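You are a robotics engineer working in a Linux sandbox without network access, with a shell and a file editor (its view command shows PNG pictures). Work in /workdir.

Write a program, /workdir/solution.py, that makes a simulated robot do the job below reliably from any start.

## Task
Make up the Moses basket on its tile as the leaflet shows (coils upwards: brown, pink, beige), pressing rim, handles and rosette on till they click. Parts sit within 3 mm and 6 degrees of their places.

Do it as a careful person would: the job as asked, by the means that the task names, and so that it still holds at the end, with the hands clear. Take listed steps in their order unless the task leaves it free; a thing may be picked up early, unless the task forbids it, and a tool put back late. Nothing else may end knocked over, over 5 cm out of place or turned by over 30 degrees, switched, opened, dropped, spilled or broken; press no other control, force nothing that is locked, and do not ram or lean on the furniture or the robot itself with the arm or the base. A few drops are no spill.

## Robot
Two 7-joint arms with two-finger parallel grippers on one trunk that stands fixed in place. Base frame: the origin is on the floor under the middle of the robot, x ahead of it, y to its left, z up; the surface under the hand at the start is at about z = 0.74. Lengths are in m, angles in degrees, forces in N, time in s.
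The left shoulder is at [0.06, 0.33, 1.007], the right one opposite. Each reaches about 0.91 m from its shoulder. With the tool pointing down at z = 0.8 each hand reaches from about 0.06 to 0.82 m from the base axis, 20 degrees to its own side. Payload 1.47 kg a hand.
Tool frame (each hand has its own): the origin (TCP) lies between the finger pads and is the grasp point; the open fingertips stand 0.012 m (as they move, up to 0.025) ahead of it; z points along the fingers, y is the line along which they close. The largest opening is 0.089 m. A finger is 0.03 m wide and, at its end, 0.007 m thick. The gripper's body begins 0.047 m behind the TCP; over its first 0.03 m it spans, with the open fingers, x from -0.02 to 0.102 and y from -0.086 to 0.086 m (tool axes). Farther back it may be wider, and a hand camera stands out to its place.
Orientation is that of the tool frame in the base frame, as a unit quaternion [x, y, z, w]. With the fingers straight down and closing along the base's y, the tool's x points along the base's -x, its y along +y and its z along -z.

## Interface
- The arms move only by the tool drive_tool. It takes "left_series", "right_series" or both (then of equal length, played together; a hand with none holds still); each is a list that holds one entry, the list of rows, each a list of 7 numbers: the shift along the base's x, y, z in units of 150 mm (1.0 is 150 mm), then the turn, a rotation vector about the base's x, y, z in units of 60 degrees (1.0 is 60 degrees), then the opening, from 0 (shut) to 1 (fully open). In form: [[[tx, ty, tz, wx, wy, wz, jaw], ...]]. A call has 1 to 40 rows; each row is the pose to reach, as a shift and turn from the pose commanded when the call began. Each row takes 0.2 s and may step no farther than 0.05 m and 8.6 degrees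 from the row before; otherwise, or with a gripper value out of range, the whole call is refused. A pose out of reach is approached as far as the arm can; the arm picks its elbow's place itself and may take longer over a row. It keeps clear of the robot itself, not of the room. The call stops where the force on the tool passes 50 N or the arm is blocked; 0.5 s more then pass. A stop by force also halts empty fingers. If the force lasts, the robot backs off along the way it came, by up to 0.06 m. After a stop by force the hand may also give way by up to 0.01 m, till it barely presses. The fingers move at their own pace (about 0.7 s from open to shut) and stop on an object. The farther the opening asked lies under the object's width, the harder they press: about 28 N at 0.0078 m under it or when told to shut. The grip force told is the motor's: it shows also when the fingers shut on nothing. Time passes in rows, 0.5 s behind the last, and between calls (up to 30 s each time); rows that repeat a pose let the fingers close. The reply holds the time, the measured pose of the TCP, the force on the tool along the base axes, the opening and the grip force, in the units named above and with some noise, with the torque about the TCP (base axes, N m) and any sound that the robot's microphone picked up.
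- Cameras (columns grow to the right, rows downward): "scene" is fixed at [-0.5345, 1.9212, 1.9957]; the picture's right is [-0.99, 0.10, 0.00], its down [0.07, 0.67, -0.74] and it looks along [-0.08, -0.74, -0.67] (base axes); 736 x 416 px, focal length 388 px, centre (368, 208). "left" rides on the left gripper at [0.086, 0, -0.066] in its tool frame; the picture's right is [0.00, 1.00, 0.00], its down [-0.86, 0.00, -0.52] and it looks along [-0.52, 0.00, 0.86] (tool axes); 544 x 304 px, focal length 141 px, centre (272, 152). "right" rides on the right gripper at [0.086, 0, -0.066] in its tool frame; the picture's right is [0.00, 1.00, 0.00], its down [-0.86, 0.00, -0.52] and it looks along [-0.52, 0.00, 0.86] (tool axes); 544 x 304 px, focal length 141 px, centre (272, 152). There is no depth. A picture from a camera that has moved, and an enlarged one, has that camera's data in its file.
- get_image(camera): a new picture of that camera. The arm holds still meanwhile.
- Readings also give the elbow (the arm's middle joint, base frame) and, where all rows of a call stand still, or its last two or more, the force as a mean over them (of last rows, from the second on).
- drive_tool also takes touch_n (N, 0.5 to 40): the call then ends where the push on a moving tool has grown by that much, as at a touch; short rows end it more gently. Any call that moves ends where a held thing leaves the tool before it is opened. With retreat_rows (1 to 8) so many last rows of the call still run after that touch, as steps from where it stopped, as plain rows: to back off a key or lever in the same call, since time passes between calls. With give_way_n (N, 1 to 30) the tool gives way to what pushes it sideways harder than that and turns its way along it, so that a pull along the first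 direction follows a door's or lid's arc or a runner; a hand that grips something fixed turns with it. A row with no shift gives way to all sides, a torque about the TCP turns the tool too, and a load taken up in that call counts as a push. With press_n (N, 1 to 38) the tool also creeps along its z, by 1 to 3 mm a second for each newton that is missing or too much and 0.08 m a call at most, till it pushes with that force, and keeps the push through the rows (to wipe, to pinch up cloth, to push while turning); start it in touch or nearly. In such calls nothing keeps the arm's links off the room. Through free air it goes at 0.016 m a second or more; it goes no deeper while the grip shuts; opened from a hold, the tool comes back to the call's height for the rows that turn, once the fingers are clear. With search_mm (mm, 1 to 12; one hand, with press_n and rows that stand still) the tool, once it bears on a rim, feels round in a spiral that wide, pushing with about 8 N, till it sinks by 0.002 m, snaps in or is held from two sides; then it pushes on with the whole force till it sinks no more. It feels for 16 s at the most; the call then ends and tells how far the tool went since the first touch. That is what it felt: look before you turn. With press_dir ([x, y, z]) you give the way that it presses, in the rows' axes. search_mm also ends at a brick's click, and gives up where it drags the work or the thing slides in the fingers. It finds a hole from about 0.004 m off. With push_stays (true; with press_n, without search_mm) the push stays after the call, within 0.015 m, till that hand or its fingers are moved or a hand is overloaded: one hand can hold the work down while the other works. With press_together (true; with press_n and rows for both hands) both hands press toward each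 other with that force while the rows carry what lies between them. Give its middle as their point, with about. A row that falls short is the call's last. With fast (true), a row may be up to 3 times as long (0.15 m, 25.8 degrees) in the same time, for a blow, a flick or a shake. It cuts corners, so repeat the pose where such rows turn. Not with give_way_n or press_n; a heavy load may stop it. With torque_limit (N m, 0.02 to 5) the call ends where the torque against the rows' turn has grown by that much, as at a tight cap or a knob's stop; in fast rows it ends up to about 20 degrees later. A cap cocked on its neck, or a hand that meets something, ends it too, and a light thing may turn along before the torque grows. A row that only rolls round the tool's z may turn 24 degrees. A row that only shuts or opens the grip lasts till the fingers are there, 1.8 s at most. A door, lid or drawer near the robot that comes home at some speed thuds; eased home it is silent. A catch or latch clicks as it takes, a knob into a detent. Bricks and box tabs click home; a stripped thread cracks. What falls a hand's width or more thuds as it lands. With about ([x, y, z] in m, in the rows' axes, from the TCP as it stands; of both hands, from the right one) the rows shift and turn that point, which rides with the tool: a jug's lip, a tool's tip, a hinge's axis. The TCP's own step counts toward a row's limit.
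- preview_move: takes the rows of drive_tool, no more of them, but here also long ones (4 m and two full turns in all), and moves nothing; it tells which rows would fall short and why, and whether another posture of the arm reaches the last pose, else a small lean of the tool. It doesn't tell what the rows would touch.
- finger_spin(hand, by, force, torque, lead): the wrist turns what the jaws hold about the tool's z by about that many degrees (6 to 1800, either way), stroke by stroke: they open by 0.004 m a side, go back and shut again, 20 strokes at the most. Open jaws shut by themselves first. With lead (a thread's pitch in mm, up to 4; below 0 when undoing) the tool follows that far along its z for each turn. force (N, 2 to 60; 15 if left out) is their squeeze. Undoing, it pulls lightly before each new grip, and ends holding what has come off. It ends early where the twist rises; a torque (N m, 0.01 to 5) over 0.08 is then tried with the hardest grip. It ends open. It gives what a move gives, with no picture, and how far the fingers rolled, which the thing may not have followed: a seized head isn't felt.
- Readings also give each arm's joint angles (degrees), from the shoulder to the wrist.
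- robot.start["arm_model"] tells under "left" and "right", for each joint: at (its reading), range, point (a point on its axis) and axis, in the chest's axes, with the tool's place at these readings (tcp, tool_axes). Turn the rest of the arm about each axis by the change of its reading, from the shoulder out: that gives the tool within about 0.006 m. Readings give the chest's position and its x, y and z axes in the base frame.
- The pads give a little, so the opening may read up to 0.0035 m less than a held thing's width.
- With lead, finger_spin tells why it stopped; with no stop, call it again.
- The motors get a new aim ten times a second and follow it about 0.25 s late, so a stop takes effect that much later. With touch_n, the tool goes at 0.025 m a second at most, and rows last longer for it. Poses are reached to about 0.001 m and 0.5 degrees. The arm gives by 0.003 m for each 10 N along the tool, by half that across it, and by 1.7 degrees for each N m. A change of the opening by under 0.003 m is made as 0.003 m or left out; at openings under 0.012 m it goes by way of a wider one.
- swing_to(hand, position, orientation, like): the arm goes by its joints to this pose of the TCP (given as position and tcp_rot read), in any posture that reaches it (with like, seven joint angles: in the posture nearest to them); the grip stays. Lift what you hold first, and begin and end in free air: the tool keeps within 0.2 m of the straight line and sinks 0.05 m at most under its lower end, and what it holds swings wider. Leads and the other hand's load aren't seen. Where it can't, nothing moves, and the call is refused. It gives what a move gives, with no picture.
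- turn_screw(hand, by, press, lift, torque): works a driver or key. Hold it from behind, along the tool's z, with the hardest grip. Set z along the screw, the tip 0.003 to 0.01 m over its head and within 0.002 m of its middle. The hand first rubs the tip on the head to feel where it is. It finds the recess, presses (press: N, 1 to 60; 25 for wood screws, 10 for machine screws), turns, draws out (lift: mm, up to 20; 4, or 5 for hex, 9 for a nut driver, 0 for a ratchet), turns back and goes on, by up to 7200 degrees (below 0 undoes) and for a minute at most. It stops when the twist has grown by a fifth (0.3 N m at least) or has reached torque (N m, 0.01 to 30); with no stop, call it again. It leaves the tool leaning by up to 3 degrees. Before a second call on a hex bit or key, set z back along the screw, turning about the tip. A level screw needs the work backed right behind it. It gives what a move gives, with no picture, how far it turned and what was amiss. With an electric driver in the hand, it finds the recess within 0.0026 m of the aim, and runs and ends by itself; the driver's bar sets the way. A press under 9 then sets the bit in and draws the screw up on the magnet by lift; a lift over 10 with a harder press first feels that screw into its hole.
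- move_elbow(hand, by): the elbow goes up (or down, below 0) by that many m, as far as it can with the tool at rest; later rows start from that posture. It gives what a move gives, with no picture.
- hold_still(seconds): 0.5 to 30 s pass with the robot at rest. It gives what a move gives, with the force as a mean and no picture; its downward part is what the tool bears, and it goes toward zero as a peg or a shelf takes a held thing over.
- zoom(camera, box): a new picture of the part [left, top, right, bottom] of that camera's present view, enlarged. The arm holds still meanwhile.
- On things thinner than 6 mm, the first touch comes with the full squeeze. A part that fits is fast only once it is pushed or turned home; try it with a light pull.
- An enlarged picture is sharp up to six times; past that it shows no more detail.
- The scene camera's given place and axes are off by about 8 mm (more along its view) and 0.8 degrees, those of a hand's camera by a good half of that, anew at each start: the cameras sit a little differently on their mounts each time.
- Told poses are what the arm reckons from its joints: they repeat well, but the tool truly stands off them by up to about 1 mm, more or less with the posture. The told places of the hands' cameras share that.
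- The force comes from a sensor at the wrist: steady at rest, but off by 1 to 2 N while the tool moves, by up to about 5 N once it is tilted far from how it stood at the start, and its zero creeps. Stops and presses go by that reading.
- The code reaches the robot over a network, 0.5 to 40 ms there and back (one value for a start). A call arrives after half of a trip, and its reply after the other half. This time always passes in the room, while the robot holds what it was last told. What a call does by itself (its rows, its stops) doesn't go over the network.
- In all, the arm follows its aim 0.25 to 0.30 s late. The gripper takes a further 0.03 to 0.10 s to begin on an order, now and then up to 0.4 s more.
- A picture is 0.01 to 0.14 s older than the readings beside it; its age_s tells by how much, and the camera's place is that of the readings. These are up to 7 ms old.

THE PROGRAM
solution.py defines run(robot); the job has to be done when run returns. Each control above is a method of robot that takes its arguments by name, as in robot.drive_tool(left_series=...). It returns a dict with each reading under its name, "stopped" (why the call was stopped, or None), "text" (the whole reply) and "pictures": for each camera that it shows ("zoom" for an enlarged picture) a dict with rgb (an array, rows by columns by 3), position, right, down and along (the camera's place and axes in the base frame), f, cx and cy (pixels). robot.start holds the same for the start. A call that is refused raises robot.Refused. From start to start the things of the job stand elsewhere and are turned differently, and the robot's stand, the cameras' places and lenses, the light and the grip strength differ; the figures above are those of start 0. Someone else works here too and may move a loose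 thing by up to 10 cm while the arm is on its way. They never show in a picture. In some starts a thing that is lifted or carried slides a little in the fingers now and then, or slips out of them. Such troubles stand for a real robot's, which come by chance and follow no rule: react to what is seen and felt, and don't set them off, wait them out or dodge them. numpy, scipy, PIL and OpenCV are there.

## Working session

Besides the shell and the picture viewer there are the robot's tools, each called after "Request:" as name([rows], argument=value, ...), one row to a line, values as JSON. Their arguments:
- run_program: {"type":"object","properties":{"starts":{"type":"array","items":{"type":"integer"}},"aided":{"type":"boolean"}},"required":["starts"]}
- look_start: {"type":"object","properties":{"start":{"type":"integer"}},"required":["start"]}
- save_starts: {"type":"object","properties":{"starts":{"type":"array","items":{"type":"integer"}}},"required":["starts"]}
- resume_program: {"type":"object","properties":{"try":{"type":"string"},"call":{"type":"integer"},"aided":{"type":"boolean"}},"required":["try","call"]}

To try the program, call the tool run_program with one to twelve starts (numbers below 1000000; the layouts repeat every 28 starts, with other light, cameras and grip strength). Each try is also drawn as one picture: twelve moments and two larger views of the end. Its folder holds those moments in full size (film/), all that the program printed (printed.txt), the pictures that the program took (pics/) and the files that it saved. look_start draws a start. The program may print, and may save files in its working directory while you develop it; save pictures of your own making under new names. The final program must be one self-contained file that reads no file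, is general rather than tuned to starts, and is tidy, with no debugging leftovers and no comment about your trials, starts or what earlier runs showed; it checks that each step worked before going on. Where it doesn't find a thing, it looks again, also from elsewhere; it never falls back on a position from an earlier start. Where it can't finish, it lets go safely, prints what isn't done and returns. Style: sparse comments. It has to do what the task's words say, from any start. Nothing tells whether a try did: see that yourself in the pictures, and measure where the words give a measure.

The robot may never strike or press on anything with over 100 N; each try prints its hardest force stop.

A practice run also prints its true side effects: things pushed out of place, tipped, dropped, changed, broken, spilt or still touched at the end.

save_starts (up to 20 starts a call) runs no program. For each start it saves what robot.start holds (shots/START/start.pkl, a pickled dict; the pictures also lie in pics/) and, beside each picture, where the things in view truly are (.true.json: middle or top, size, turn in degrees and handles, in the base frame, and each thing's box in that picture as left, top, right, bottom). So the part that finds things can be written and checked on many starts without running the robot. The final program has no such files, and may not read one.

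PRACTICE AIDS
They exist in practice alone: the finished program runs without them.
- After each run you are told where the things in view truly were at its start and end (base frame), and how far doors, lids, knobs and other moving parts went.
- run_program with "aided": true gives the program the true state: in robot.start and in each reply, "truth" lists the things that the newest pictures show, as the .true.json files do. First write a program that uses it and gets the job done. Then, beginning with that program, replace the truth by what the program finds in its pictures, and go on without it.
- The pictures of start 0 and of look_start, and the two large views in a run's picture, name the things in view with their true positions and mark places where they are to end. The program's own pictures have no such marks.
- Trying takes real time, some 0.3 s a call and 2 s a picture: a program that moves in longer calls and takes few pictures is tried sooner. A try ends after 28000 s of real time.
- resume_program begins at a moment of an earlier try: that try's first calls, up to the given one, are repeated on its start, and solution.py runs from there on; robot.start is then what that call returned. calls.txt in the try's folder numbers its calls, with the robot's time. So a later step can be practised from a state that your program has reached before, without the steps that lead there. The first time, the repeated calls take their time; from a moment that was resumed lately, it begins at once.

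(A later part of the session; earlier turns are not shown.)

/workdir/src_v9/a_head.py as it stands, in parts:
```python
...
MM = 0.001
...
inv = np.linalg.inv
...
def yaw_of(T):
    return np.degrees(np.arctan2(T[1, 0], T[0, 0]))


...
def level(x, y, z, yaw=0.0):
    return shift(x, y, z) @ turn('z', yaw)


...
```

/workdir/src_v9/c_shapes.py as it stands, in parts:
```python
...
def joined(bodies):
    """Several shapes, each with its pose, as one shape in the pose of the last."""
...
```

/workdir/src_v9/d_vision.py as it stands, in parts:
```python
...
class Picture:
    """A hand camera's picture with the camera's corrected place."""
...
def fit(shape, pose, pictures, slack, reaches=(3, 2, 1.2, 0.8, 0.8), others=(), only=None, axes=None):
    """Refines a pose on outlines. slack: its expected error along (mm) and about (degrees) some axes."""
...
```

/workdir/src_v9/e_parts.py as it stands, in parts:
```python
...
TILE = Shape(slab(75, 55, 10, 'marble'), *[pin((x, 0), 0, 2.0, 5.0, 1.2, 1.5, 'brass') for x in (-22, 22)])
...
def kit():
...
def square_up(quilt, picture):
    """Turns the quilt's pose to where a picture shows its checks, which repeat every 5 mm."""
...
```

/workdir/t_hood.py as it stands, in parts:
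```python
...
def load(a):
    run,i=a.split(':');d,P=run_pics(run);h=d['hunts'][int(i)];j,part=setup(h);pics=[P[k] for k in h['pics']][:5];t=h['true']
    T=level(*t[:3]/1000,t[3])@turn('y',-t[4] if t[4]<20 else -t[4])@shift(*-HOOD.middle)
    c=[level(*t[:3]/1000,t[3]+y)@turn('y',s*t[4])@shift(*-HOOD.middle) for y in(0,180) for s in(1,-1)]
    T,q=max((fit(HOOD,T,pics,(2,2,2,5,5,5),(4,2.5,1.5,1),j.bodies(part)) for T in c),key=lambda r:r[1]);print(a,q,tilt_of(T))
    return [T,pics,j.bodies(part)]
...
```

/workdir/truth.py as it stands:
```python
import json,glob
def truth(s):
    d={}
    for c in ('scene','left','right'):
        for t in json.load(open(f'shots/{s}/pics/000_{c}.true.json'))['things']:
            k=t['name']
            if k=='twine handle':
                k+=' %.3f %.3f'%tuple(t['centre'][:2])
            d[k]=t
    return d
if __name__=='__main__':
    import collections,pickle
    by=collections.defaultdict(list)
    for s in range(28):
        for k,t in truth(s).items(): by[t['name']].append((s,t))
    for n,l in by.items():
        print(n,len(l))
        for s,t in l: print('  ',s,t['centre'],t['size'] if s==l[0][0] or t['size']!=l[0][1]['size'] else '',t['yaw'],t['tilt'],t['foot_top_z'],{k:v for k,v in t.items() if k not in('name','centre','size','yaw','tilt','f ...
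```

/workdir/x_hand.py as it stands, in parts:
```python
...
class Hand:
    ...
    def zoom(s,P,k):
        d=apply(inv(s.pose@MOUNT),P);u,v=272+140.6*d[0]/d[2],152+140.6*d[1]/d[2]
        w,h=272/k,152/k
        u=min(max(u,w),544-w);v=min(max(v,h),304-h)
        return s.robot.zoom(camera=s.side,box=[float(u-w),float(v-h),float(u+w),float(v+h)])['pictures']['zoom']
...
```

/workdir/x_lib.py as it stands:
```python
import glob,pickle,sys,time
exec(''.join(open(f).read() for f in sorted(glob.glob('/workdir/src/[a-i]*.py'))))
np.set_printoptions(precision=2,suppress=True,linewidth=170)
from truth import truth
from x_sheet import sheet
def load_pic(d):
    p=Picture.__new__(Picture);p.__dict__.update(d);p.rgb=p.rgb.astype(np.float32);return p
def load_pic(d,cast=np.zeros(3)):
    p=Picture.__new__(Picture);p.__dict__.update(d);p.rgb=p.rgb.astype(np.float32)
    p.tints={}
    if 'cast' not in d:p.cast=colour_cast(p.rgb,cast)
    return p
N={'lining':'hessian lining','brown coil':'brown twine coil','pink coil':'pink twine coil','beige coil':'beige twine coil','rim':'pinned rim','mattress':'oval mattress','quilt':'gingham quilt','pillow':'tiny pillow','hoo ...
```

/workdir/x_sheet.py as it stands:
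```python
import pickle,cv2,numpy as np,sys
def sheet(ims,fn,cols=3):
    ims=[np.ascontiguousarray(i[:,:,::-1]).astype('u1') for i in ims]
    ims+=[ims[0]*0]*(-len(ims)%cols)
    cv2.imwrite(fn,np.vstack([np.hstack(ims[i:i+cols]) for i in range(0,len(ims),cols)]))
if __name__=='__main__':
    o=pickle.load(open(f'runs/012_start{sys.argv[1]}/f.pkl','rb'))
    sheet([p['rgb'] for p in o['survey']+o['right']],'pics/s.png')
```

Request:
run_program(starts=[79,80,81,82,83,84,85,86,87,88,89,90])

```text
start 79: the program ran to its end; ended at 1916 s after 1069 calls; force stops 0; side effects: none; picture: runs/046_start79/film.png
truly, at the start (base frame, m): hessian lining middle [0.487, 0.089, 0.768], turned 97.0 degrees; brown twine coil middle [0.45, -0.285, 0.75], turned 161.0 degrees; pink twine coil middle [0.624, 0.059, 0.753], turned -6.0 degrees; beige twine coil middle [0.622, -0.32, 0.753], turned -111.0 degrees; oval mattress middle [0.725, 0.017, 0.758], turned 94.0 degrees; tiny pillow middle [0.724, 0.19, 0.754], turned -115.0 degrees; gingham quilt middle [0.656, -0.224, 0.753], turned 27.0 degrees; gingham hood middle [0.584, -0.452, 0.765], turned -177.0 degrees; pinned rim middle [0.709, -0.115, 0.756], turned -151.0 degrees; twine handle middle [0.457, 0.176, 0.743], turned -81.0 degrees; twine handle middle [0.357, -0.281, 0.743], turned -13.0 degrees; small marble tile middle [0.55, -0.13, 0.756], turned -90.0 degrees; green project board middle [0.635, -0.13, 0.747], turned -90.0 degrees
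truly, at the end (base frame, m): hessian lining middle [0.55, -0.131, 0.778], turned -92.0 degrees; brown twine coil middle [0.55, -0.131, 0.768], turned -92.0 degrees; pink twine coil middle [0.55, -0.131, 0.777], turned -92.0 degrees; beige twine coil middle [0.55, -0.131, 0.786], turned 88.0 degrees; oval mattress middle [0.55, -0.131, 0.773], turned -92.0 degrees; tiny pillow middle [0.551, -0.104, 0.788], turned 86.0 degrees; gingham quilt middle [0.55, -0.141, 0.787], turned -92.0 degrees; gingham hood middle [0.552, -0.093, 0.815], turned -92.0 degrees; pinned rim middle [0.55, -0.131, 0.798], turned -92.0 degrees; twine handle middle [0.524, -0.13, 0.813], turned 88.0 degrees; twine handle middle [0.576, -0.131, 0.813], turned 88.0 degrees; ribbon rosette middle [0.549, -0.179, 0.805], turned -121.0 degrees

start 80: the program ran to its end; ended at 972 s after 605 calls; force stops 0; side effects: none; picture: runs/046_start80/film.png
truly, at the start (base frame, m): hessian lining middle [0.495, 0.079, 0.768], turned 75.0 degrees; brown twine coil middle [0.465, -0.402, 0.751], turned -72.0 degrees; pink twine coil middle [0.625, 0.045, 0.753], turned -90.0 degrees; beige twine coil middle [0.631, -0.313, 0.753], turned -75.0 degrees; oval mattress middle [0.717, 0.012, 0.758], turned 133.0 degrees; tiny pillow middle [0.778, 0.1, 0.754], turned 13.0 degrees; gingham quilt middle [0.75, -0.303, 0.753], turned -27.0 degrees; gingham hood middle [0.579, -0.427, 0.765], turned 86.0 degrees; pinned rim middle [0.702, -0.162, 0.756], turned 100.0 degrees; twine handle middle [0.527, 0.256, 0.752], turned 163.0 degrees; twine handle middle [0.478, -0.491, 0.751], turned 161.0 degrees; ribbon rosette middle [0.592, 0.125, 0.755], turned -72.0 degrees;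 small marble tile middle [0.55, -0.13, 0.756], turned -90.0 degrees; green project board middle [0.635, -0.13, 0.747], turned -90.0 degrees
truly, at the end (base frame, m): hessian lining middle [0.551, -0.131, 0.778], turned -89.0 degrees; brown twine coil middle [0.551, -0.131, 0.768], turned 91.0 degrees; pink twine coil middle [0.551, -0.131, 0.777], turned 90.0 degrees; beige twine coil middle [0.551, -0.13, 0.786], turned 91.0 degrees; oval mattress middle [0.551, -0.132, 0.773], turned -89.0 degrees; tiny pillow middle [0.551, -0.104, 0.788], turned -88.0 degrees; gingham quilt middle [0.551, -0.141, 0.787], turned 90.0 degrees; gingham hood middle [0.55, -0.092, 0.815], turned -89.0 degrees; pinned rim middle [0.551, -0.131, 0.798], turned -89.0 degrees; twine handle middle [0.577, -0.13, 0.813], turned 91.0 degrees; twine handle middle [0.525, -0.131, 0.813], turned 91.0 degrees; ribbon rosette middle [0.552, -0.18, 0.805], turned -152.0 degrees

start 81: the program ran to its end; ended at 1236 s after 739 calls; force stops 0; side effects: none; picture: runs/046_start81/film.png
truly, at the start (base frame, m): hessian lining middle [0.549, 0.241, 0.768], turned -97.0 degrees; brown twine coil middle [0.48, -0.396, 0.753], turned 78.0 degrees; pink twine coil middle [0.581, 0.079, 0.753], turned -80.0 degrees; beige twine coil middle [0.721, -0.259, 0.753], turned -11.0 degrees; oval mattress middle [0.742, -0.001, 0.758], turned 167.0 degrees; tiny pillow middle [0.676, 0.205, 0.754], turned -159.0 degrees; gingham quilt middle [0.748, -0.127, 0.753], turned 124.0 degrees; gingham hood middle [0.709, -0.374, 0.765], turned 20.0 degrees; pinned rim middle [0.67, -0.13, 0.756], turned -90.0 degrees; twine handle middle [0.476, 0.106, 0.75], turned -4.0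 degrees; twine handle middle [0.455, -0.163, 0.743], turned -42.0 degrees; small marble tile middle [0.55, -0.13, 0.756], turned -90.0 degrees; green project board middle [0.635, -0.13, 0.747], turned -90.0 degrees
truly, at the end (base frame, m): hessian lining middle [0.55, -0.129, 0.778], turned 91.0 degrees; brown twine coil middle [0.55, -0.129, 0.768], turned -88.0 degrees; pink twine coil middle [0.551, -0.129, 0.777], turned 90.0 degrees; beige twine coil middle [0.551, -0.129, 0.786], turned 91.0 degrees; oval mattress middle [0.551, -0.13, 0.773], turned -90.0 degrees; tiny pillow middle [0.55, -0.102, 0.788], turned 90.0 degrees; gingham quilt middle [0.55, -0.14, 0.787], turned -90.0 degrees; gingham hood middle [0.55, -0.091, 0.815], turned -90.0 degrees; pinned rim middle [0.55, -0.129, 0.798], turned -90.0 degrees; twine handle middle [0.576, -0.129, 0.813], turned 90.0 degrees; twine handle middle [0.524, -0.129, 0.813], turned 91.0 degrees; ribbon rosette middle [0.551, -0.178, 0.805], turned 55.0 degrees

start 82: the program ran to its end; ended at 1180 s after 712 calls; force stops 0; side effects: none; picture: runs/046_start82/film.png
truly, at the start (base frame, m): hessian lining middle [0.344, -0.003, 0.759], turned -84.0 degrees; brown twine coil middle [0.491, -0.426, 0.753], turned 100.0 degrees; pink twine coil middle [0.598, 0.036, 0.753], turned 129.0 degrees; beige twine coil middle [0.62, -0.305, 0.753], turned -90.0 degrees; oval mattress middle [0.744, -0.067, 0.758], turned 66.0 degrees; tiny pillow middle [0.735, 0.165, 0.754], turned 79.0 degrees; gingham quilt middle [0.716, -0.267, 0.753], turned -163.0 degrees; gingham hood middle [0.681, -0.469, 0.765], turned 120.0 degrees; pinned rim middle [0.691, -0.16, 0.756], turned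 172.0 degrees; twine handle middle [0.497, 0.155, 0.752], turned 111.0 degrees; twine handle middle [0.396, -0.233, 0.743], turned 122.0 degrees; ribbon rosette middle [0.582, 0.23, 0.755], turned 50.0 degrees; small marble tile middle [0.55, -0.13, 0.756], turned -90.0 degrees; green project board middle [0.635, -0.13, 0.747], turned -90.0 degrees
truly, at the end (base frame, m): hessian lining middle [0.551, -0.131, 0.778], turned 90.0 degrees; brown twine coil middle [0.551, -0.13, 0.768], turned -90.0 degrees; pink twine coil middle [0.552, -0.131, 0.777], turned -91.0 degrees; beige twine coil middle [0.551, -0.13, 0.786], turned 89.0 degrees; oval mattress middle [0.551, -0.131, 0.773], turned -90.0 degrees; tiny pillow middle [0.551, -0.105, 0.788], turned -90.0 degrees; gingham quilt middle [0.551, -0.142, 0.787], turned 90.0 degrees; gingham hood middle [0.551, -0.093, 0.815], turned -90.0 degrees; pinned rim middle [0.551, -0.131, 0.798], turned -90.0 degrees; twine handle middle [0.577, -0.131, 0.813], turned 90.0 degrees; twine handle middle [0.525, -0.131, 0.813], turned 90.0 degrees; ribbon rosette middle [0.551, -0.18, 0.805], turned 34.0 degrees

start 83: the program ran to its end; ended at 958 s after 621 calls; force stops 0; side effects: none; picture: runs/046_start83/film.png
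truly, at the start (base frame, m): hessian lining middle [0.484, 0.117, 0.768], turned -35.0 degrees; brown twine coil middle [0.361, -0.314, 0.744], turned -109.0 degrees; pink twine coil middle [0.636, 0.121, 0.753], turned 105.0 degrees; beige twine coil middle [0.659, -0.19, 0.753], turned 153.0 degrees; oval mattress middle [0.719, 0.092, 0.758], turned 97.0 degrees; tiny pillow middle [0.58, 0.228, 0.754], turned 112.0 degrees; gingham quilt middle [0.758, -0.086, 0.753], turned 130.0 degrees; gingham hood middle [0.63, -0.291, 0.765], turned -131.0 degrees; pinned rim middle [0.67, -0.03, 0.756], turned -90.0 degrees; twine handle middle [0.412, 0.216, 0.743], turned 145.0 degrees; twine handle middle [0.335, -0.122, 0.743], turned 11.0 degrees; small marble tile middle [0.55, -0.03, 0.756], turned -90.0 degrees; green project board middle [0.635, -0.03, 0.747], turned -90.0 degrees
truly, at the end (base frame, m): hessian lining middle [0.55, -0.03, 0.778], turned 90.0 degrees; brown twine coil middle [0.55, -0.03, 0.768], turned 90.0 degrees; pink twine coil middle [0.55, -0.03, 0.777], turned -90.0 degrees; beige twine coil middle [0.55, -0.03, 0.786], turned 90.0 degrees; oval mattress middle [0.551, -0.031, 0.773], turned -91.0 degrees; tiny pillow middle [0.551, -0.004, 0.788], turned -91.0 degrees; gingham quilt middle [0.551, -0.039, 0.787], turned -91.0 degrees; gingham hood middle [0.551, 0.008, 0.815], turned -91.0 degrees; pinned rim middle [0.55, -0.03, 0.798], turned -91.0 degrees; twine handle middle [0.576, -0.03, 0.813], turned 90.0 degrees; twine handle middle [0.524, -0.03, 0.813], turned 89.0 degrees; ribbon rosette middle [0.55, -0.079, 0.805], turned -104.0 degrees

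start 84: the program ran to its end; ended at 1100 s after 675 calls; force stops 0; side effects: none; picture: runs/046_start84/film.png
truly, at the start (base frame, m): hessian lining middle [0.446, 0.109, 0.765], turned -47.0 degrees; brown twine coil middle [0.484, -0.508, 0.75], turned 140.0 degrees; pink twine coil middle [0.614, 0.074, 0.753], turned 75.0 degrees; beige twine coil middle [0.62, -0.305, 0.753], turned -90.0 degrees; oval mattress middle [0.73, 0.018, 0.758], turned 96.0 degrees; tiny pillow middle [0.63, 0.17, 0.754], turned -70.0 degrees; gingham quilt middle [0.715, -0.332, 0.753], turned 136.0 degrees; gingham hood middle [0.633, -0.507, 0.765], turned 90.0 degrees; pinned rim middle [0.689, -0.08, 0.756], turned -179.0 degrees; twine handle middle [0.404, -0.081, 0.743], turned -174.0 degrees; twine handle middle [0.533, -0.283, 0.752], turned 96.0 degrees; small marble tile middle [0.55, -0.13, 0.756], turned -90.0 degrees; green project board middle [0.635, -0.13, 0.747], turned -90.0 degrees
truly, at the end (base frame, m): hessian lining middle [0.55, -0.13, 0.778], turned 89.0 degrees; brown twine coil middle [0.55, -0.13, 0.768], turned 89.0 degrees; pink twine coil middle [0.55, -0.13, 0.777], turned -91.0 degrees; beige twine coil middle [0.549, -0.129, 0.786], turned 90.0 degrees; oval mattress middle [0.55, -0.13, 0.773], turned -89.0 degrees; tiny pillow middle [0.55, -0.103, 0.788], turned 89.0 degrees; gingham quilt middle [0.55, -0.137, 0.787], turned -90.0 degrees; gingham hood middle [0.55, -0.092, 0.815], turned -90.0 degrees; pinned rim middle [0.55, -0.13, 0.798], turned -90.0 degrees; twine handle middle [0.524, -0.129, 0.813], turned -91.0 degrees; twine handle middle [0.576, -0.13, 0.813], turned 90.0 degrees; ribbon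 rosette middle [0.549, -0.179, 0.805], turned -178.0 degrees

start 85: the program ran to its end; ended at 1092 s after 718 calls; force stops 0; side effects: none; picture: runs/046_start85/film.png
truly, at the start (base frame, m): hessian lining middle [0.574, 0.068, 0.768], turned 14.0 degrees; brown twine coil middle [0.42, -0.262, 0.744], turned 97.0 degrees; pink twine coil middle [0.675, 0.045, 0.753], turned -90.0 degrees; beige twine coil middle [0.67, -0.305, 0.753], turned -90.0 degrees; oval mattress middle [0.794, 0.093, 0.758], turned 127.0 degrees; tiny pillow middle [0.63, 0.159, 0.754], turned 149.0 degrees; gingham quilt middle [0.8, -0.159, 0.753], turned 61.0 degrees; gingham hood middle [0.731, -0.374, 0.765], turned -15.0 degrees; pinned rim middle [0.739, -0.077, 0.756], turned -164.0 degrees; twine handle middle [0.596, 0.013, 0.752], turned -173.0 degrees; twine handle middle [0.56, -0.385, 0.752], turned -147.0 degrees; small marble tile middle [0.6, -0.13, 0.756], turned -90.0 degrees; green project board middle [0.685, -0.13, 0.747], turned -90.0 degrees
truly, at the end (base frame, m): hessian lining middle [0.6, -0.129, 0.778], turned -88.0 degrees; brown twine coil middle [0.601, -0.128, 0.768], turned -89.0 degrees; pink twine coil middle [0.6, -0.128, 0.777], turned 91.0 degrees; beige twine coil middle [0.601, -0.129, 0.786], turned 92.0 degrees; oval mattress middle [0.6, -0.128, 0.773], turned -88.0 degrees; tiny pillow middle [0.6, -0.102, 0.788], turned -89.0 degrees; gingham quilt middle [0.601, -0.138, 0.787], turned -88.0 degrees; gingham hood middle [0.599, -0.091, 0.815], turned -88.0 degrees; pinned rim middle [0.6, -0.129, 0.798], turned -88.0 degrees; twine handle middle [0.626, -0.128, 0.813], turned 92.0 degrees;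 twine handle middle [0.574, -0.13, 0.813], turned 92.0 degrees; ribbon rosette middle [0.602, -0.178, 0.805], turned -43.0 degrees

start 86: the program ran to its end; ended at 1025 s after 678 calls; force stops 0; side effects: none; picture: runs/046_start86/film.png
truly, at the start (base frame, m): hessian lining middle [0.468, 0.182, 0.767], turned 83.0 degrees; brown twine coil middle [0.347, -0.369, 0.744], turned 64.0 degrees; pink twine coil middle [0.625, -0.005, 0.753], turned -90.0 degrees; beige twine coil middle [0.577, -0.404, 0.753], turned 140.0 degrees; oval mattress middle [0.746, -0.217, 0.758], turned 79.0 degrees; tiny pillow middle [0.7, 0.125, 0.754], turned -124.0 degrees; gingham quilt middle [0.738, -0.118, 0.753], turned 102.0 degrees; gingham hood middle [0.751, -0.427, 0.765], turned -52.0 degrees; pinned rim middle [0.67, -0.18, 0.756], turned -90.0 degrees; twine handle middle [0.543, -0.007, 0.752], turned 72.0 degrees; twine handle middle [0.43, -0.16, 0.743], turned 114.0 degrees; small marble tile middle [0.55, -0.18, 0.756], turned -90.0 degrees; green project board middle [0.635, -0.18, 0.747], turned -90.0 degrees
truly, at the end (base frame, m): hessian lining middle [0.55, -0.18, 0.778], turned -90.0 degrees; brown twine coil middle [0.55, -0.18, 0.768], turned -90.0 degrees; pink twine coil middle [0.55, -0.181, 0.777], turned 91.0 degrees; beige twine coil middle [0.55, -0.181, 0.786], turned -90.0 degrees; oval mattress middle [0.55, -0.181, 0.773], turned -90.0 degrees; tiny pillow middle [0.551, -0.154, 0.788], turned 91.0 degrees; gingham quilt middle [0.55, -0.191, 0.787], turned -90.0 degrees; gingham hood middle [0.55, -0.142, 0.815], turned -90.0 degrees; pinned rim middle [0.55, -0.18, 0.798], turned -90.0 degrees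; twine handle middle [0.576, -0.18, 0.813], turned 90.0 degrees; twine handle middle [0.524, -0.18, 0.813], turned 90.0 degrees; ribbon rosette middle [0.55, -0.229, 0.805], turned -146.0 degrees

start 87: the program ran to its end; ended at 944 s after 599 calls; force stops 0; side effects: none; picture: runs/046_start87/film.png
truly, at the start (base frame, m): hessian lining middle [0.45, 0.221, 0.765], turned -114.0 degrees; brown twine coil middle [0.495, -0.238, 0.753], turned 19.0 degrees; pink twine coil middle [0.671, 0.073, 0.753], turned 2.0 degrees; beige twine coil middle [0.62, -0.205, 0.753], turned -90.0 degrees; oval mattress middle [0.755, -0.049, 0.758], turned -88.0 degrees; tiny pillow middle [0.604, 0.224, 0.754], turned -134.0 degrees; gingham quilt middle [0.721, -0.139, 0.753], turned -175.0 degrees; gingham hood middle [0.675, -0.328, 0.765], turned -116.0 degrees; pinned rim middle [0.67, -0.03, 0.756], turned -90.0 degrees; twine handle middle [0.415, -0.007, 0.743], turned 108.0 degrees; twine handle middle [0.556, -0.328, 0.752], turned 100.0 degrees; small marble tile middle [0.55, -0.03, 0.756], turned -90.0 degrees; green project board middle [0.635, -0.03, 0.747], turned -90.0 degrees
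truly, at the end (base frame, m): hessian lining middle [0.55, -0.03, 0.778], turned 90.0 degrees; brown twine coil middle [0.55, -0.031, 0.768], turned -90.0 degrees; pink twine coil middle [0.55, -0.031, 0.777], turned -91.0 degrees; beige twine coil middle [0.55, -0.031, 0.786], turned 90.0 degrees; oval mattress middle [0.549, -0.03, 0.773], turned 89.0 degrees; tiny pillow middle [0.549, -0.004, 0.788], turned 89.0 degrees; gingham quilt middle [0.549, -0.04, 0.787], turned 89.0 degrees; gingham hood middle [0.55, 0.008, 0.815], turned -91.0 degrees; pinned rim middle [0.55, -0.03, 0.798], turned -91.0 degrees; twine handle middle [0.524, -0.03, 0.813], turned 89.0 degrees; twine handle middle [0.576, -0.03, 0.813], turned 91.0 degrees; ribbon rosette middle [0.549, -0.079, 0.805], turned -175.0 degrees

start 88: the program ran to its end; ended at 1131 s after 709 calls; force stops 0; side effects: none; picture: runs/046_start88/film.png
truly, at the start (base frame, m): hessian lining middle [0.506, 0.196, 0.766], turned 34.0 degrees; brown twine coil middle [0.542, -0.211, 0.753], turned -15.0 degrees; pink twine coil middle [0.664, 0.115, 0.753], turned 151.0 degrees; beige twine coil middle [0.658, -0.183, 0.753], turned 76.0 degrees; oval mattress middle [0.793, 0.158, 0.758], turned 75.0 degrees; tiny pillow middle [0.711, 0.298, 0.754], turned -6.0 degrees; gingham quilt middle [0.76, -0.195, 0.753], turned -90.0 degrees; gingham hood middle [0.651, -0.397, 0.765], turned 85.0 degrees; pinned rim middle [0.777, -0.092, 0.756], turned -113.0 degrees; twine handle middle [0.619, 0.359, 0.752], turned -149.0 degrees; twine handle middle [0.567, -0.146, 0.752], turned 25.0 degrees; ribbon rosette middle [0.673, 0.295, 0.755], turned 104.0 degrees; small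 marble tile middle [0.6, -0.03, 0.756], turned -90.0 degrees; green project board middle [0.685, -0.03, 0.747], turned -90.0 degrees
truly, at the end (base frame, m): hessian lining middle [0.6, -0.03, 0.778], turned -91.0 degrees; brown twine coil middle [0.6, -0.031, 0.768], turned 89.0 degrees; pink twine coil middle [0.6, -0.03, 0.777], turned 88.0 degrees; beige twine coil middle [0.6, -0.03, 0.786], turned -92.0 degrees; oval mattress middle [0.599, -0.031, 0.773], turned 88.0 degrees; tiny pillow middle [0.6, -0.003, 0.788], turned -91.0 degrees; gingham quilt middle [0.599, -0.04, 0.787], turned 88.0 degrees; gingham hood middle [0.601, 0.008, 0.815], turned -92.0 degrees; pinned rim middle [0.6, -0.03, 0.798], turned -92.0 degrees; twine handle middle [0.574, -0.029, 0.813], turned 88.0 degrees; twine handle middle [0.626, -0.031, 0.813], turned 88.0 degrees; ribbon rosette middle [0.598, -0.079, 0.805], turned 20.0 degrees

start 89: the program ran to its end; ended at 1042 s after 643 calls; force stops 0; side effects: none; picture: runs/046_start89/film.png
truly, at the start (base frame, m): hessian lining middle [0.466, 0.212, 0.759], turned 75.0 degrees; brown twine coil middle [0.488, -0.31, 0.749], turned 14.0 degrees; pink twine coil middle [0.643, 0.128, 0.753], turned -100.0 degrees; beige twine coil middle [0.619, -0.218, 0.753], turned -155.0 degrees; oval mattress middle [0.782, 0.129, 0.758], turned -93.0 degrees; tiny pillow middle [0.725, 0.261, 0.754], turned -50.0 degrees; gingham quilt middle [0.816, -0.169, 0.753], turned -95.0 degrees; gingham hood middle [0.742, -0.384, 0.765], turned -153.0 degrees; pinned rim middle [0.738, -0.131, 0.756], turned 75.0 degrees; twine handle middle [0.476, -0.094, 0.743], turned -121.0 degrees; twine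 handle middle [0.611, -0.351, 0.752], turned 115.0 degrees; ribbon rosette middle [0.627, 0.205, 0.755], turned -137.0 degrees; small marble tile middle [0.6, -0.08, 0.756], turned -90.0 degrees; green project board middle [0.685, -0.08, 0.747], turned -90.0 degrees
truly, at the end (base frame, m): hessian lining middle [0.6, -0.08, 0.778], turned -89.0 degrees; brown twine coil middle [0.6, -0.08, 0.768], turned -89.0 degrees; pink twine coil middle [0.6, -0.08, 0.777], turned 91.0 degrees; beige twine coil middle [0.6, -0.08, 0.786], turned 91.0 degrees; oval mattress middle [0.601, -0.079, 0.773], turned 92.0 degrees; tiny pillow middle [0.6, -0.053, 0.788], turned 91.0 degrees; gingham quilt middle [0.602, -0.088, 0.787], turned 92.0 degrees; gingham hood middle [0.6, -0.042, 0.815], turned -89.0 degrees; pinned rim middle [0.6, -0.08, 0.798], turned -89.0 degrees; twine handle middle [0.574, -0.08, 0.813], turned 91.0 degrees; twine handle middle [0.626, -0.079, 0.813], turned 91.0 degrees; ribbon rosette middle [0.601, -0.129, 0.805], turned 151.0 degrees

start 90: the program ran to its end; ended at 972 s after 635 calls; force stops 0; side effects: none; picture: runs/046_start90/film.png
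truly, at the start (base frame, m): hessian lining middle [0.504, 0.338, 0.766], turned -8.0 degrees; brown twine coil middle [0.496, -0.188, 0.75], turned -162.0 degrees; pink twine coil middle [0.756, 0.243, 0.753], turned -45.0 degrees; beige twine coil middle [0.674, -0.133, 0.753], turned 77.0 degrees; oval mattress middle [0.611, 0.209, 0.758], turned 89.0 degrees; tiny pillow middle [0.663, 0.369, 0.754], turned 160.0 degrees; gingham quilt middle [0.765, -0.179, 0.753], turned 56.0 degrees; gingham hood middle [0.715, -0.349, 0.765], turned 168.0 degrees; pinned rim middle [0.754, 0.031, 0.756], turned -94.0 degrees; twine handle middle [0.605, 0.291, 0.752], turned 104.0 degrees; twine handle middle [0.577, -0.182, 0.752], turned 124.0 degrees; small marble tile middle [0.6, 0.02, 0.756], turned -90.0 degrees; green project board middle [0.685, 0.02, 0.747], turned -90.0 degrees
truly, at the end (base frame, m): hessian lining middle [0.6, 0.019, 0.778], turned -91.0 degrees; brown twine coil middle [0.6, 0.02, 0.768], turned 89.0 degrees; pink twine coil middle [0.6, 0.019, 0.777], turned 90.0 degrees; beige twine coil middle [0.6, 0.019, 0.786], turned -90.0 degrees; oval mattress middle [0.6, 0.021, 0.773], turned -93.0 degrees; tiny pillow middle [0.6, 0.046, 0.788], turned -91.0 degrees; gingham quilt middle [0.599, 0.009, 0.787], turned -90.0 degrees; gingham hood middle [0.601, 0.057, 0.815], turned -92.0 degrees; pinned rim middle [0.6, 0.019, 0.798], turned -92.0 degrees; twine handle middle [0.574, 0.02, 0.813], turned 88.0 degrees; twine handle middle [0.626, 0.019, 0.813], turned 89.0 degrees; ribbon rosette middle [0.598, -0.03, 0.805], turned 123.0 degrees
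```

```bash
cd /workdir; cmp solution.py final_v9.py && echo same; ls runs/046_start79; head -c 1500 runs/046_start79/calls.txt; echo; for s in $(seq 79 90); do d=runs/046_start$s; echo "$s printed: [$(cat $d/printed.txt | head -c 300)] snaps $(grep -c -i 'snap' $d/calls.txt) left $(grep -c 'left the tool' $d/calls.txt) thud $(grep -c -i 'thud' $d/calls.txt)"; done
```

```text
same
calls.txt
film
film.png
pics
printed.txt
solution.py
1 1.6 s drive_tool
2 4.8 s swing_to
3 6.2 s drive_tool
4 7.3 s drive_tool
5 11.1 s swing_to
6 12.1 s hold_still
7 12.1 s zoom
8 13.9 s swing_to
9 14.9 s hold_still
10 14.9 s zoom
11 16.4 s swing_to
12 17.4 s hold_still
13 17.4 s zoom
14 18.8 s drive_tool
15 20.6 s swing_to
16 22.0 s drive_tool
17 23.1 s drive_tool
18 25.2 s swing_to
19 26.3 s hold_still
20 26.3 s zoom
21 28.6 s swing_to
22 29.6 s hold_still
23 29.6 s zoom
24 31.1 s swing_to
25 32.2 s hold_still
26 32.2 s zoom
27 35.4 s swing_to
28 36.4 s hold_still
29 36.4 s zoom
30 38.4 s swing_to
31 39.5 s hold_still
32 39.5 s zoom
33 41.1 s swing_to
34 42.1 s hold_still
35 42.1 s zoom
36 46.8 s drive_tool
37 51.0 s drive_tool
38 51.0 s zoom
39 53.0 s drive_tool
40 53.0 s zoom
41 57.3 s drive_tool
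42 57.3 s zoom
43 59.5 s drive_tool
44 59.5 s zoom
45 63.7 s drive_tool
46 63.7 s zoom
47 65.9 s drive_tool
48 65.9 s zoom
49 68.4 s drive_tool
50 69.8 s drive_tool
51 74.0 s drive_tool
52 75.0 s hold_still
53 76.4 s drive_tool
54 78.2 s drive_tool
55 81.4 s swing_to
56 82.8 s drive_tool
57 88.2 s drive_tool
58 88.2 s zoom
59 91.4 s drive_tool
60 91.4 s zoom
61 94.1 s drive_tool
62 94.2 s zoom
63 96.3 s drive_tool
64 96.3 s zoom
65 100.5 s drive_tool
66 100.6 s zoom
67 102.8 s drive_tool
68 102.8 s zoom
69 105.2 s drive_tool
70 106.6 s drive_tool
71 110.7 s drive_tool
72 111.7 s hold_still
73 113.1 s drive_tool
74 114.4 s hold_still
75 145.9 s drive_tool
76 148.7 s swing_to
77 153.7 s drive_tool
78 153.8 s zoom
79 155.6 s drive_to
79 printed: [] snaps 0 left 0 thud 0
80 printed: [] snaps 0 left 0 thud 0
81 printed: [] snaps 0 left 0 thud 0
82 printed: [] snaps 0 left 0 thud 0
83 printed: [] snaps 0 left 0 thud 0
84 printed: [] snaps 0 left 0 thud 0
85 printed: [] snaps 0 left 0 thud 0
86 printed: [] snaps 0 left 0 thud 0
87 printed: [] snaps 0 left 0 thud 0
88 printed: [] snaps 0 left 0 thud 0
89 printed: [] snaps 0 left 0 thud 0
90 printed: [] snaps 0 left 0 thud 0
```

View /workdir/runs/046_start79/film.png

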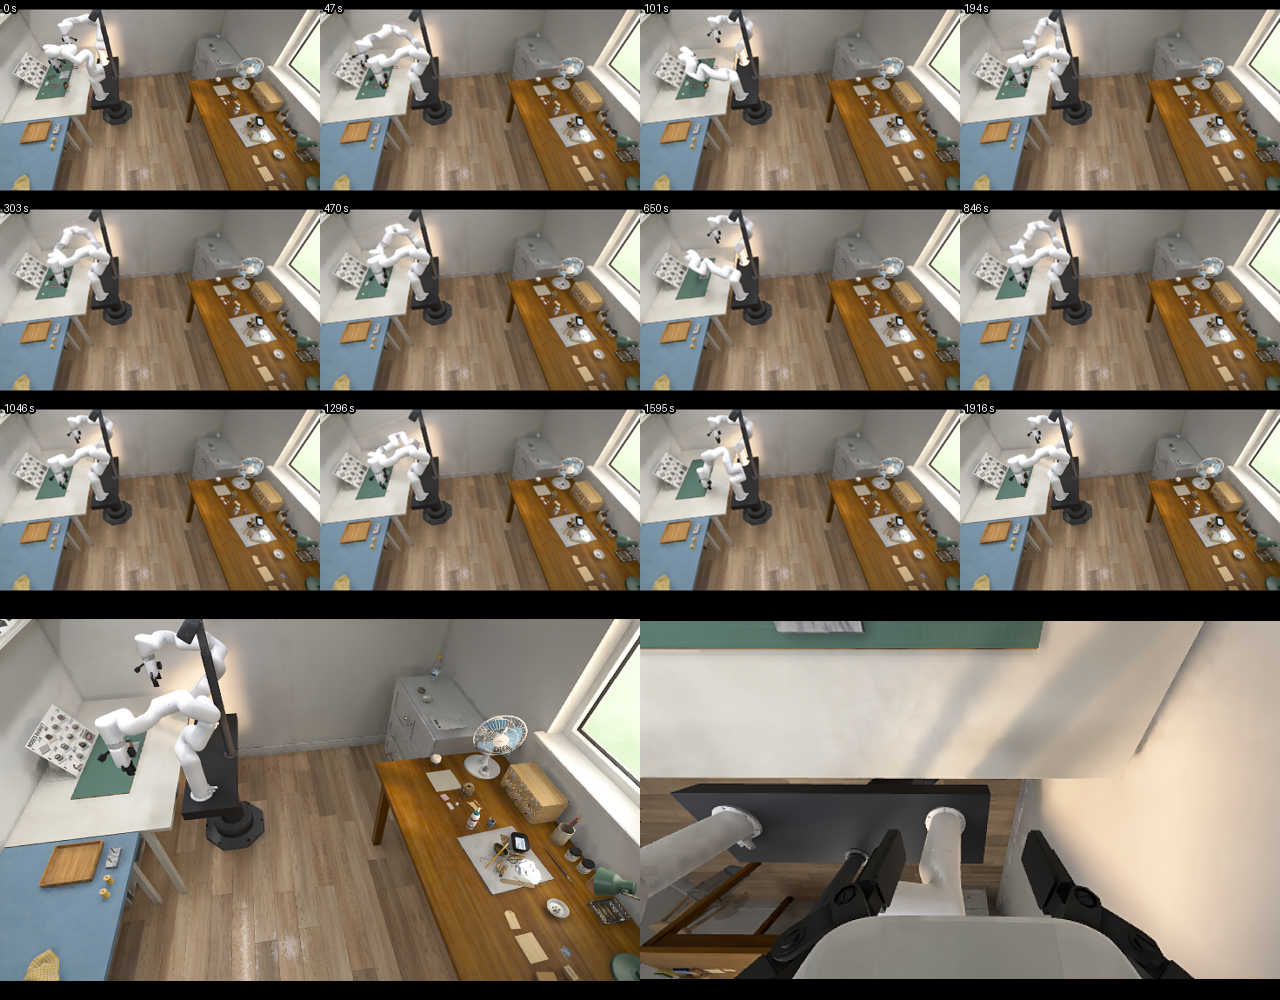

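```bash
cd /workdir && ls runs/046_start79/pics | head -8; ls runs/046_start79/pics | wc -l; cat $(ls runs/046_start79/pics/*zoom.json | tail -1); grep -v -E "^[0-9]+ [0-9.]+ s [a-z_]+$" runs/046_start*/calls.txt | head -20
cat > t_end.py <<'E'
import glob,cv2,numpy as np
ims=[]
for s in range(79,91):
    fs=sorted(glob.glob(f'runs/046_start{s}/pics/*zoom.png'),key=lambda f:int(f.split('/')[-1].split('_')[0]))
    im=cv2.imread(fs[-2]);cv2.putText(im,str(s),(8,28),0,0.9,(0,255,255),2);ims.append(cv2.resize(im,(544,304)))
cv2.imwrite('pics/end046.png',np.vstack([np.hstack(ims[i:i+3]) for i in range(0,12,3)]))
E
python t_end.py
```

```text
000_left.json
000_left.png
000_right.json
000_right.png
000_scene.json
000_scene.png
009_zoom.json
009_zoom.png
600
{"position": [0.5551, 0.1337, 0.8559], "right": [0.003, -1.0, -0.0024], "down": [-0.7558, -0.0039, 0.6548], "along": [-0.6548, -0.0002, -0.7558], "f": 515.7, "cx": 256.0, "cy": 160.4, "age_s": 0.128}
```

View /workdir/pics/end046.png

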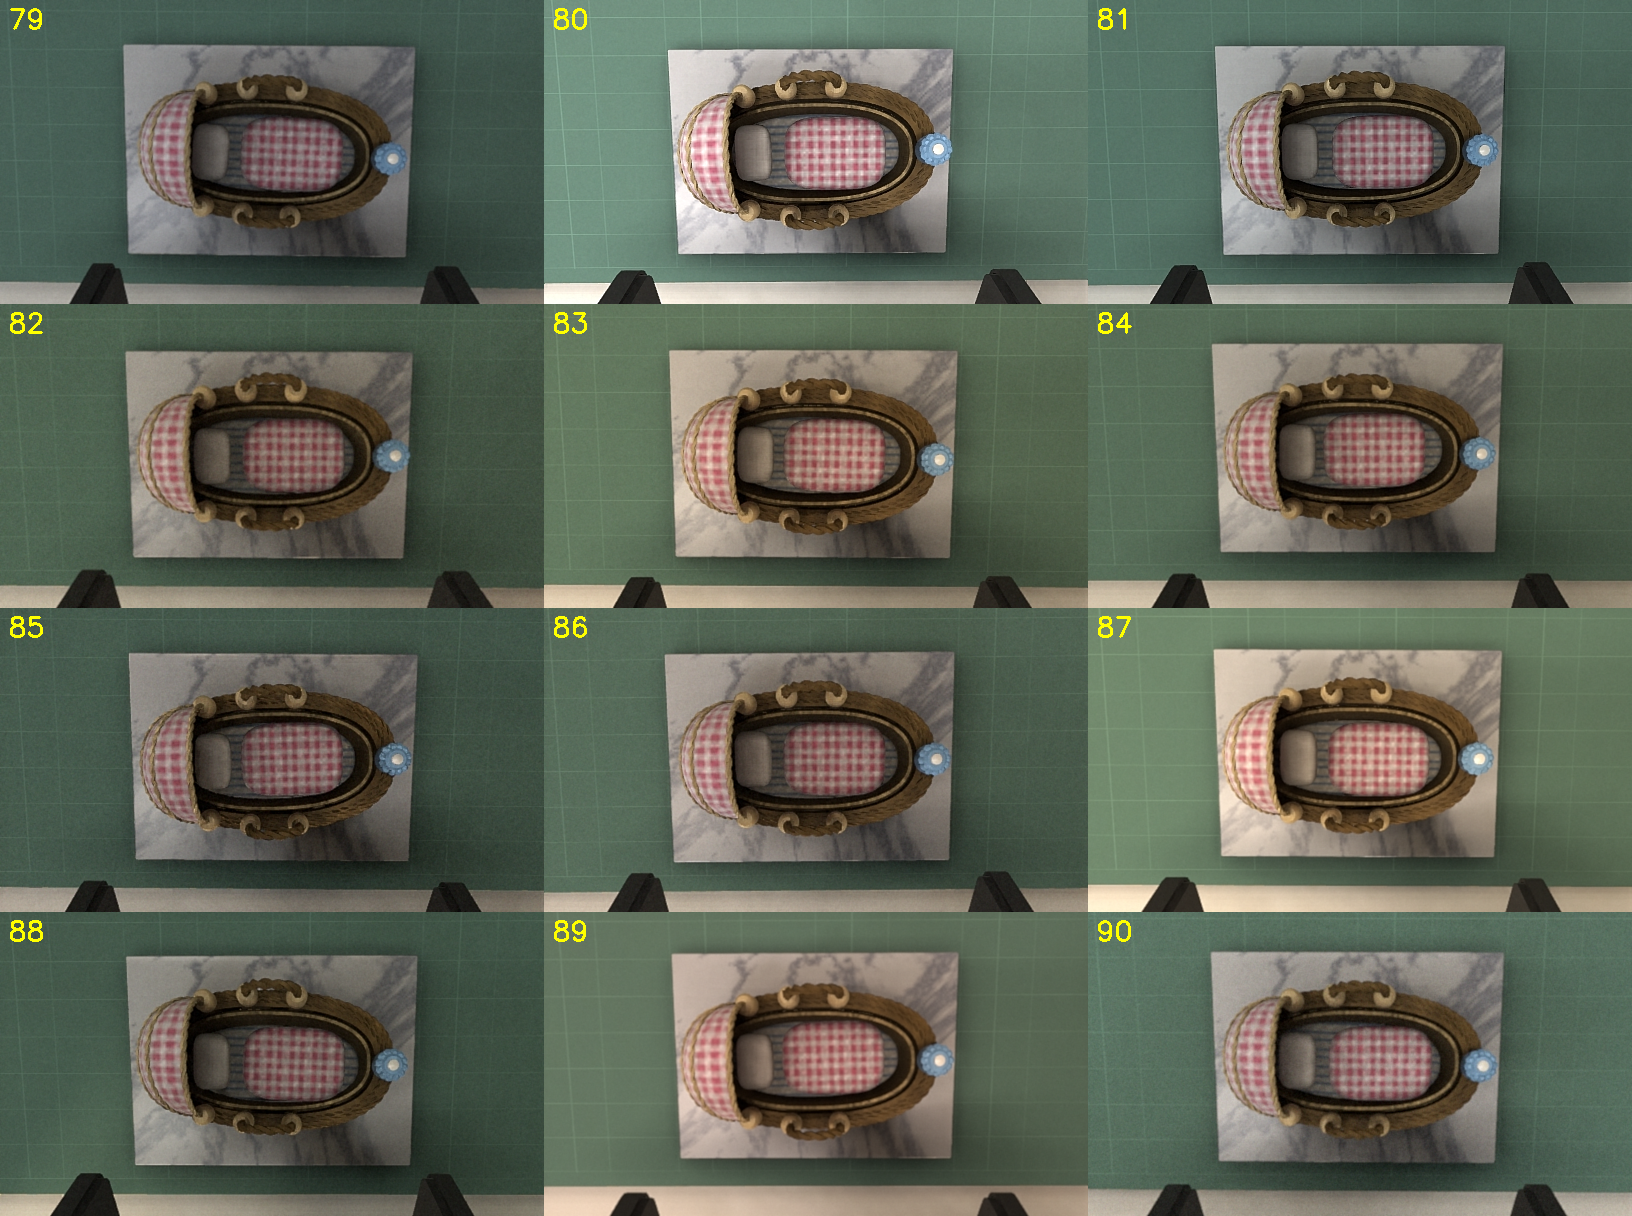

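```bash
cd /workdir && cat > t_fin.py <<'E'
from x_lib import *
import json
TILES={79:(.55,-.13),80:(.55,-.13),81:(.55,-.13),82:(.55,-.13),83:(.55,-.03),84:(.55,-.13),85:(.6,-.13),86:(.55,-.18),87:(.55,-.03),88:(.6,-.03),89:(.6,-.08),90:(.6,.02)}
parts=kit();quilt,pillow=parts[6],parts[7]
def pic(f):
    j=json.load(open(f[:-3]+'json'));j={k:np.array(v) if isinstance(v,list) else v for k,v in j.items()}
    j['rgb']=cv2.imread(f)[:,:,::-1];return Picture(j,np.eye(4),np.zeros(3),None,np.zeros(3))
o=lambda T:'(%4.1f %4.1f y%4.1f)'%(*T[:2,3]/MM,yaw_of(T))
for s in map(int,sys.argv[1:]):
    fs=sorted(glob.glob(f'runs/046_start{s}/pics/*zoom.png'),key=lambda f:int(f.split('/')[-1].split('_')[0]))
    t0=level(*TILES[s],0.759,-90)
    for f in fs:
        j=json.load(open(f[:-3]+'json'))
        if f!=fs[-2] and not(j['along'][2]<-0.995 and np.linalg.norm(np.array(j['position'][:2])-TILES[s])<0.05 and j['position'][2]<0.98):continue
        p=pic(f)
        sh,P=joined([(q.shape,t0@q.seat) for q in parts[:5]])
        B,qb=fit(sh,P,[p],(5,5,3,.01,.01,3),(8,5,3,2,1.2,.8));b=B@inv(P)@t0
        others=[(q.shape,b@q.seat) for q in parts[:6]]
        a=fit(quilt.shape,b@quilt.seat,[p],(2,2,.02,.05,.05,3),others=others)[0]
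        a,qq=fit(quilt.shape,square_up(a,p),[p],(2,2,.02,.05,.05,.05),others=others)
        line=f"{s} {f.split('/')[-1][:4]} basket q{qb:.2f} quilt-basket {o(inv(b@quilt.seat)@a)} q{qq:.2f}"
        if f==fs[-2]:
            T,qt=fit(TILE,b,[p],(3,3,.5,.01,.01,3),(5,3,2,1.2,.8),[(sh,B)],('marble',))
            line+=f" END basket-tile {o(inv(T)@b)} q{qt:.2f} quilt-tile {o(inv(T@quilt.seat)@a)}"
        if qq>0.45:print(line)
E
python t_fin.py $(seq 79 90)
```

```text
79 424_ basket q0.23 quilt-basket ( 0.2 -2.6 y 0.0) q0.51
79 455_ basket q0.90 quilt-basket ( 0.7 -0.2 y-0.2) q0.79
80 356_ basket q1.00 quilt-basket ( 0.7 -0.4 y-0.7) q0.95
80 410_ basket q0.73 quilt-basket (-2.5 -0.2 y-3.0) q0.47
81 382_ basket q1.00 quilt-basket ( 1.0 -0.4 y-0.2) q0.77
81 413_ basket q0.99 quilt-basket ( 0.8 -0.4 y 0.1) q0.84
81 792_ basket q0.50 quilt-basket ( 0.0 -0.2 y 0.4) q0.47 END basket-tile (-0.6 -0.9 y 0.3) q0.03 quilt-tile (-0.6 -1.1 y 0.7)
82 441_ basket q1.00 quilt-basket ( 2.0  0.3 y-0.2) q0.83
82 456_ basket q1.00 quilt-basket ( 1.3  0.2 y 0.2) q0.80
82 488_ basket q0.92 quilt-basket ( 1.5  0.4 y-0.1) q0.86
83 446_ basket q1.00 quilt-basket ( 0.6  0.3 y-0.0) q0.82
83 495_ basket q0.92 quilt-basket ( 0.5  0.4 y-0.4) q0.76
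84 396_ basket q1.00 quilt-basket ( 0.5 -1.0 y-0.7) q0.78
84 429_ basket q0.95 quilt-basket ( 0.4 -1.0 y-0.8) q0.70
84 445_ basket q0.99 quilt-basket ( 0.1  0.3 y 0.6) q0.80
84 460_ basket q0.99 quilt-basket (-1.0  0.7 y 1.1) q0.78
84 726_ basket q0.52 quilt-basket (-0.3  0.5 y 0.3) q0.47 END basket-tile (-0.4  1.2 y 0.0) q0.49 quilt-tile (-0.7  1.7 y 0.3)
85 460_ basket q1.00 quilt-basket (-0.3  0.6 y 0.1) q0.81
85 492_ basket q0.98 quilt-basket (-0.1  0.7 y-0.0) q0.93
85 771_ basket q0.45 quilt-basket ( 0.6 -0.3 y 1.3) q0.58 END basket-tile (-2.0  0.6 y 0.8) q1.00 quilt-tile (-1.3  0.4 y 2.1)
86 354_ basket q1.00 quilt-basket ( 0.9  0.2 y-0.3) q0.86
86 386_ basket q0.99 quilt-basket ( 0.9  0.2 y-0.4) q0.80
87 382_ basket q1.00 quilt-basket ( 0.5 -0.9 y-0.2) q0.79
87 414_ basket q0.98 quilt-basket ( 0.7 -1.0 y-0.3) q0.95
89 450_ basket q0.99 quilt-basket ( 0.3 -0.3 y-0.5) q0.82
89 482_ basket q0.55 quilt-basket ( 0.5 -0.9 y 2.0) q0.48
90 381_ basket q1.00 quilt-basket ( 1.6 -1.3 y 3.6) q0.80
90 396_ basket q1.00 quilt-basket ( 1.1 -0.8 y 1.8) q0.81
90 428_ basket q0.99 quilt-basket ( 1.5 -0.8 y 1.8) q0.81
90 684_ basket q0.52 quilt-basket ( 1.2 -1.0 y 1.6) q0.72 END basket-tile ( 0.3 -0.7 y-1.7) q1.00 quilt-tile ( 1.5 -2.1 y-0.1)
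```

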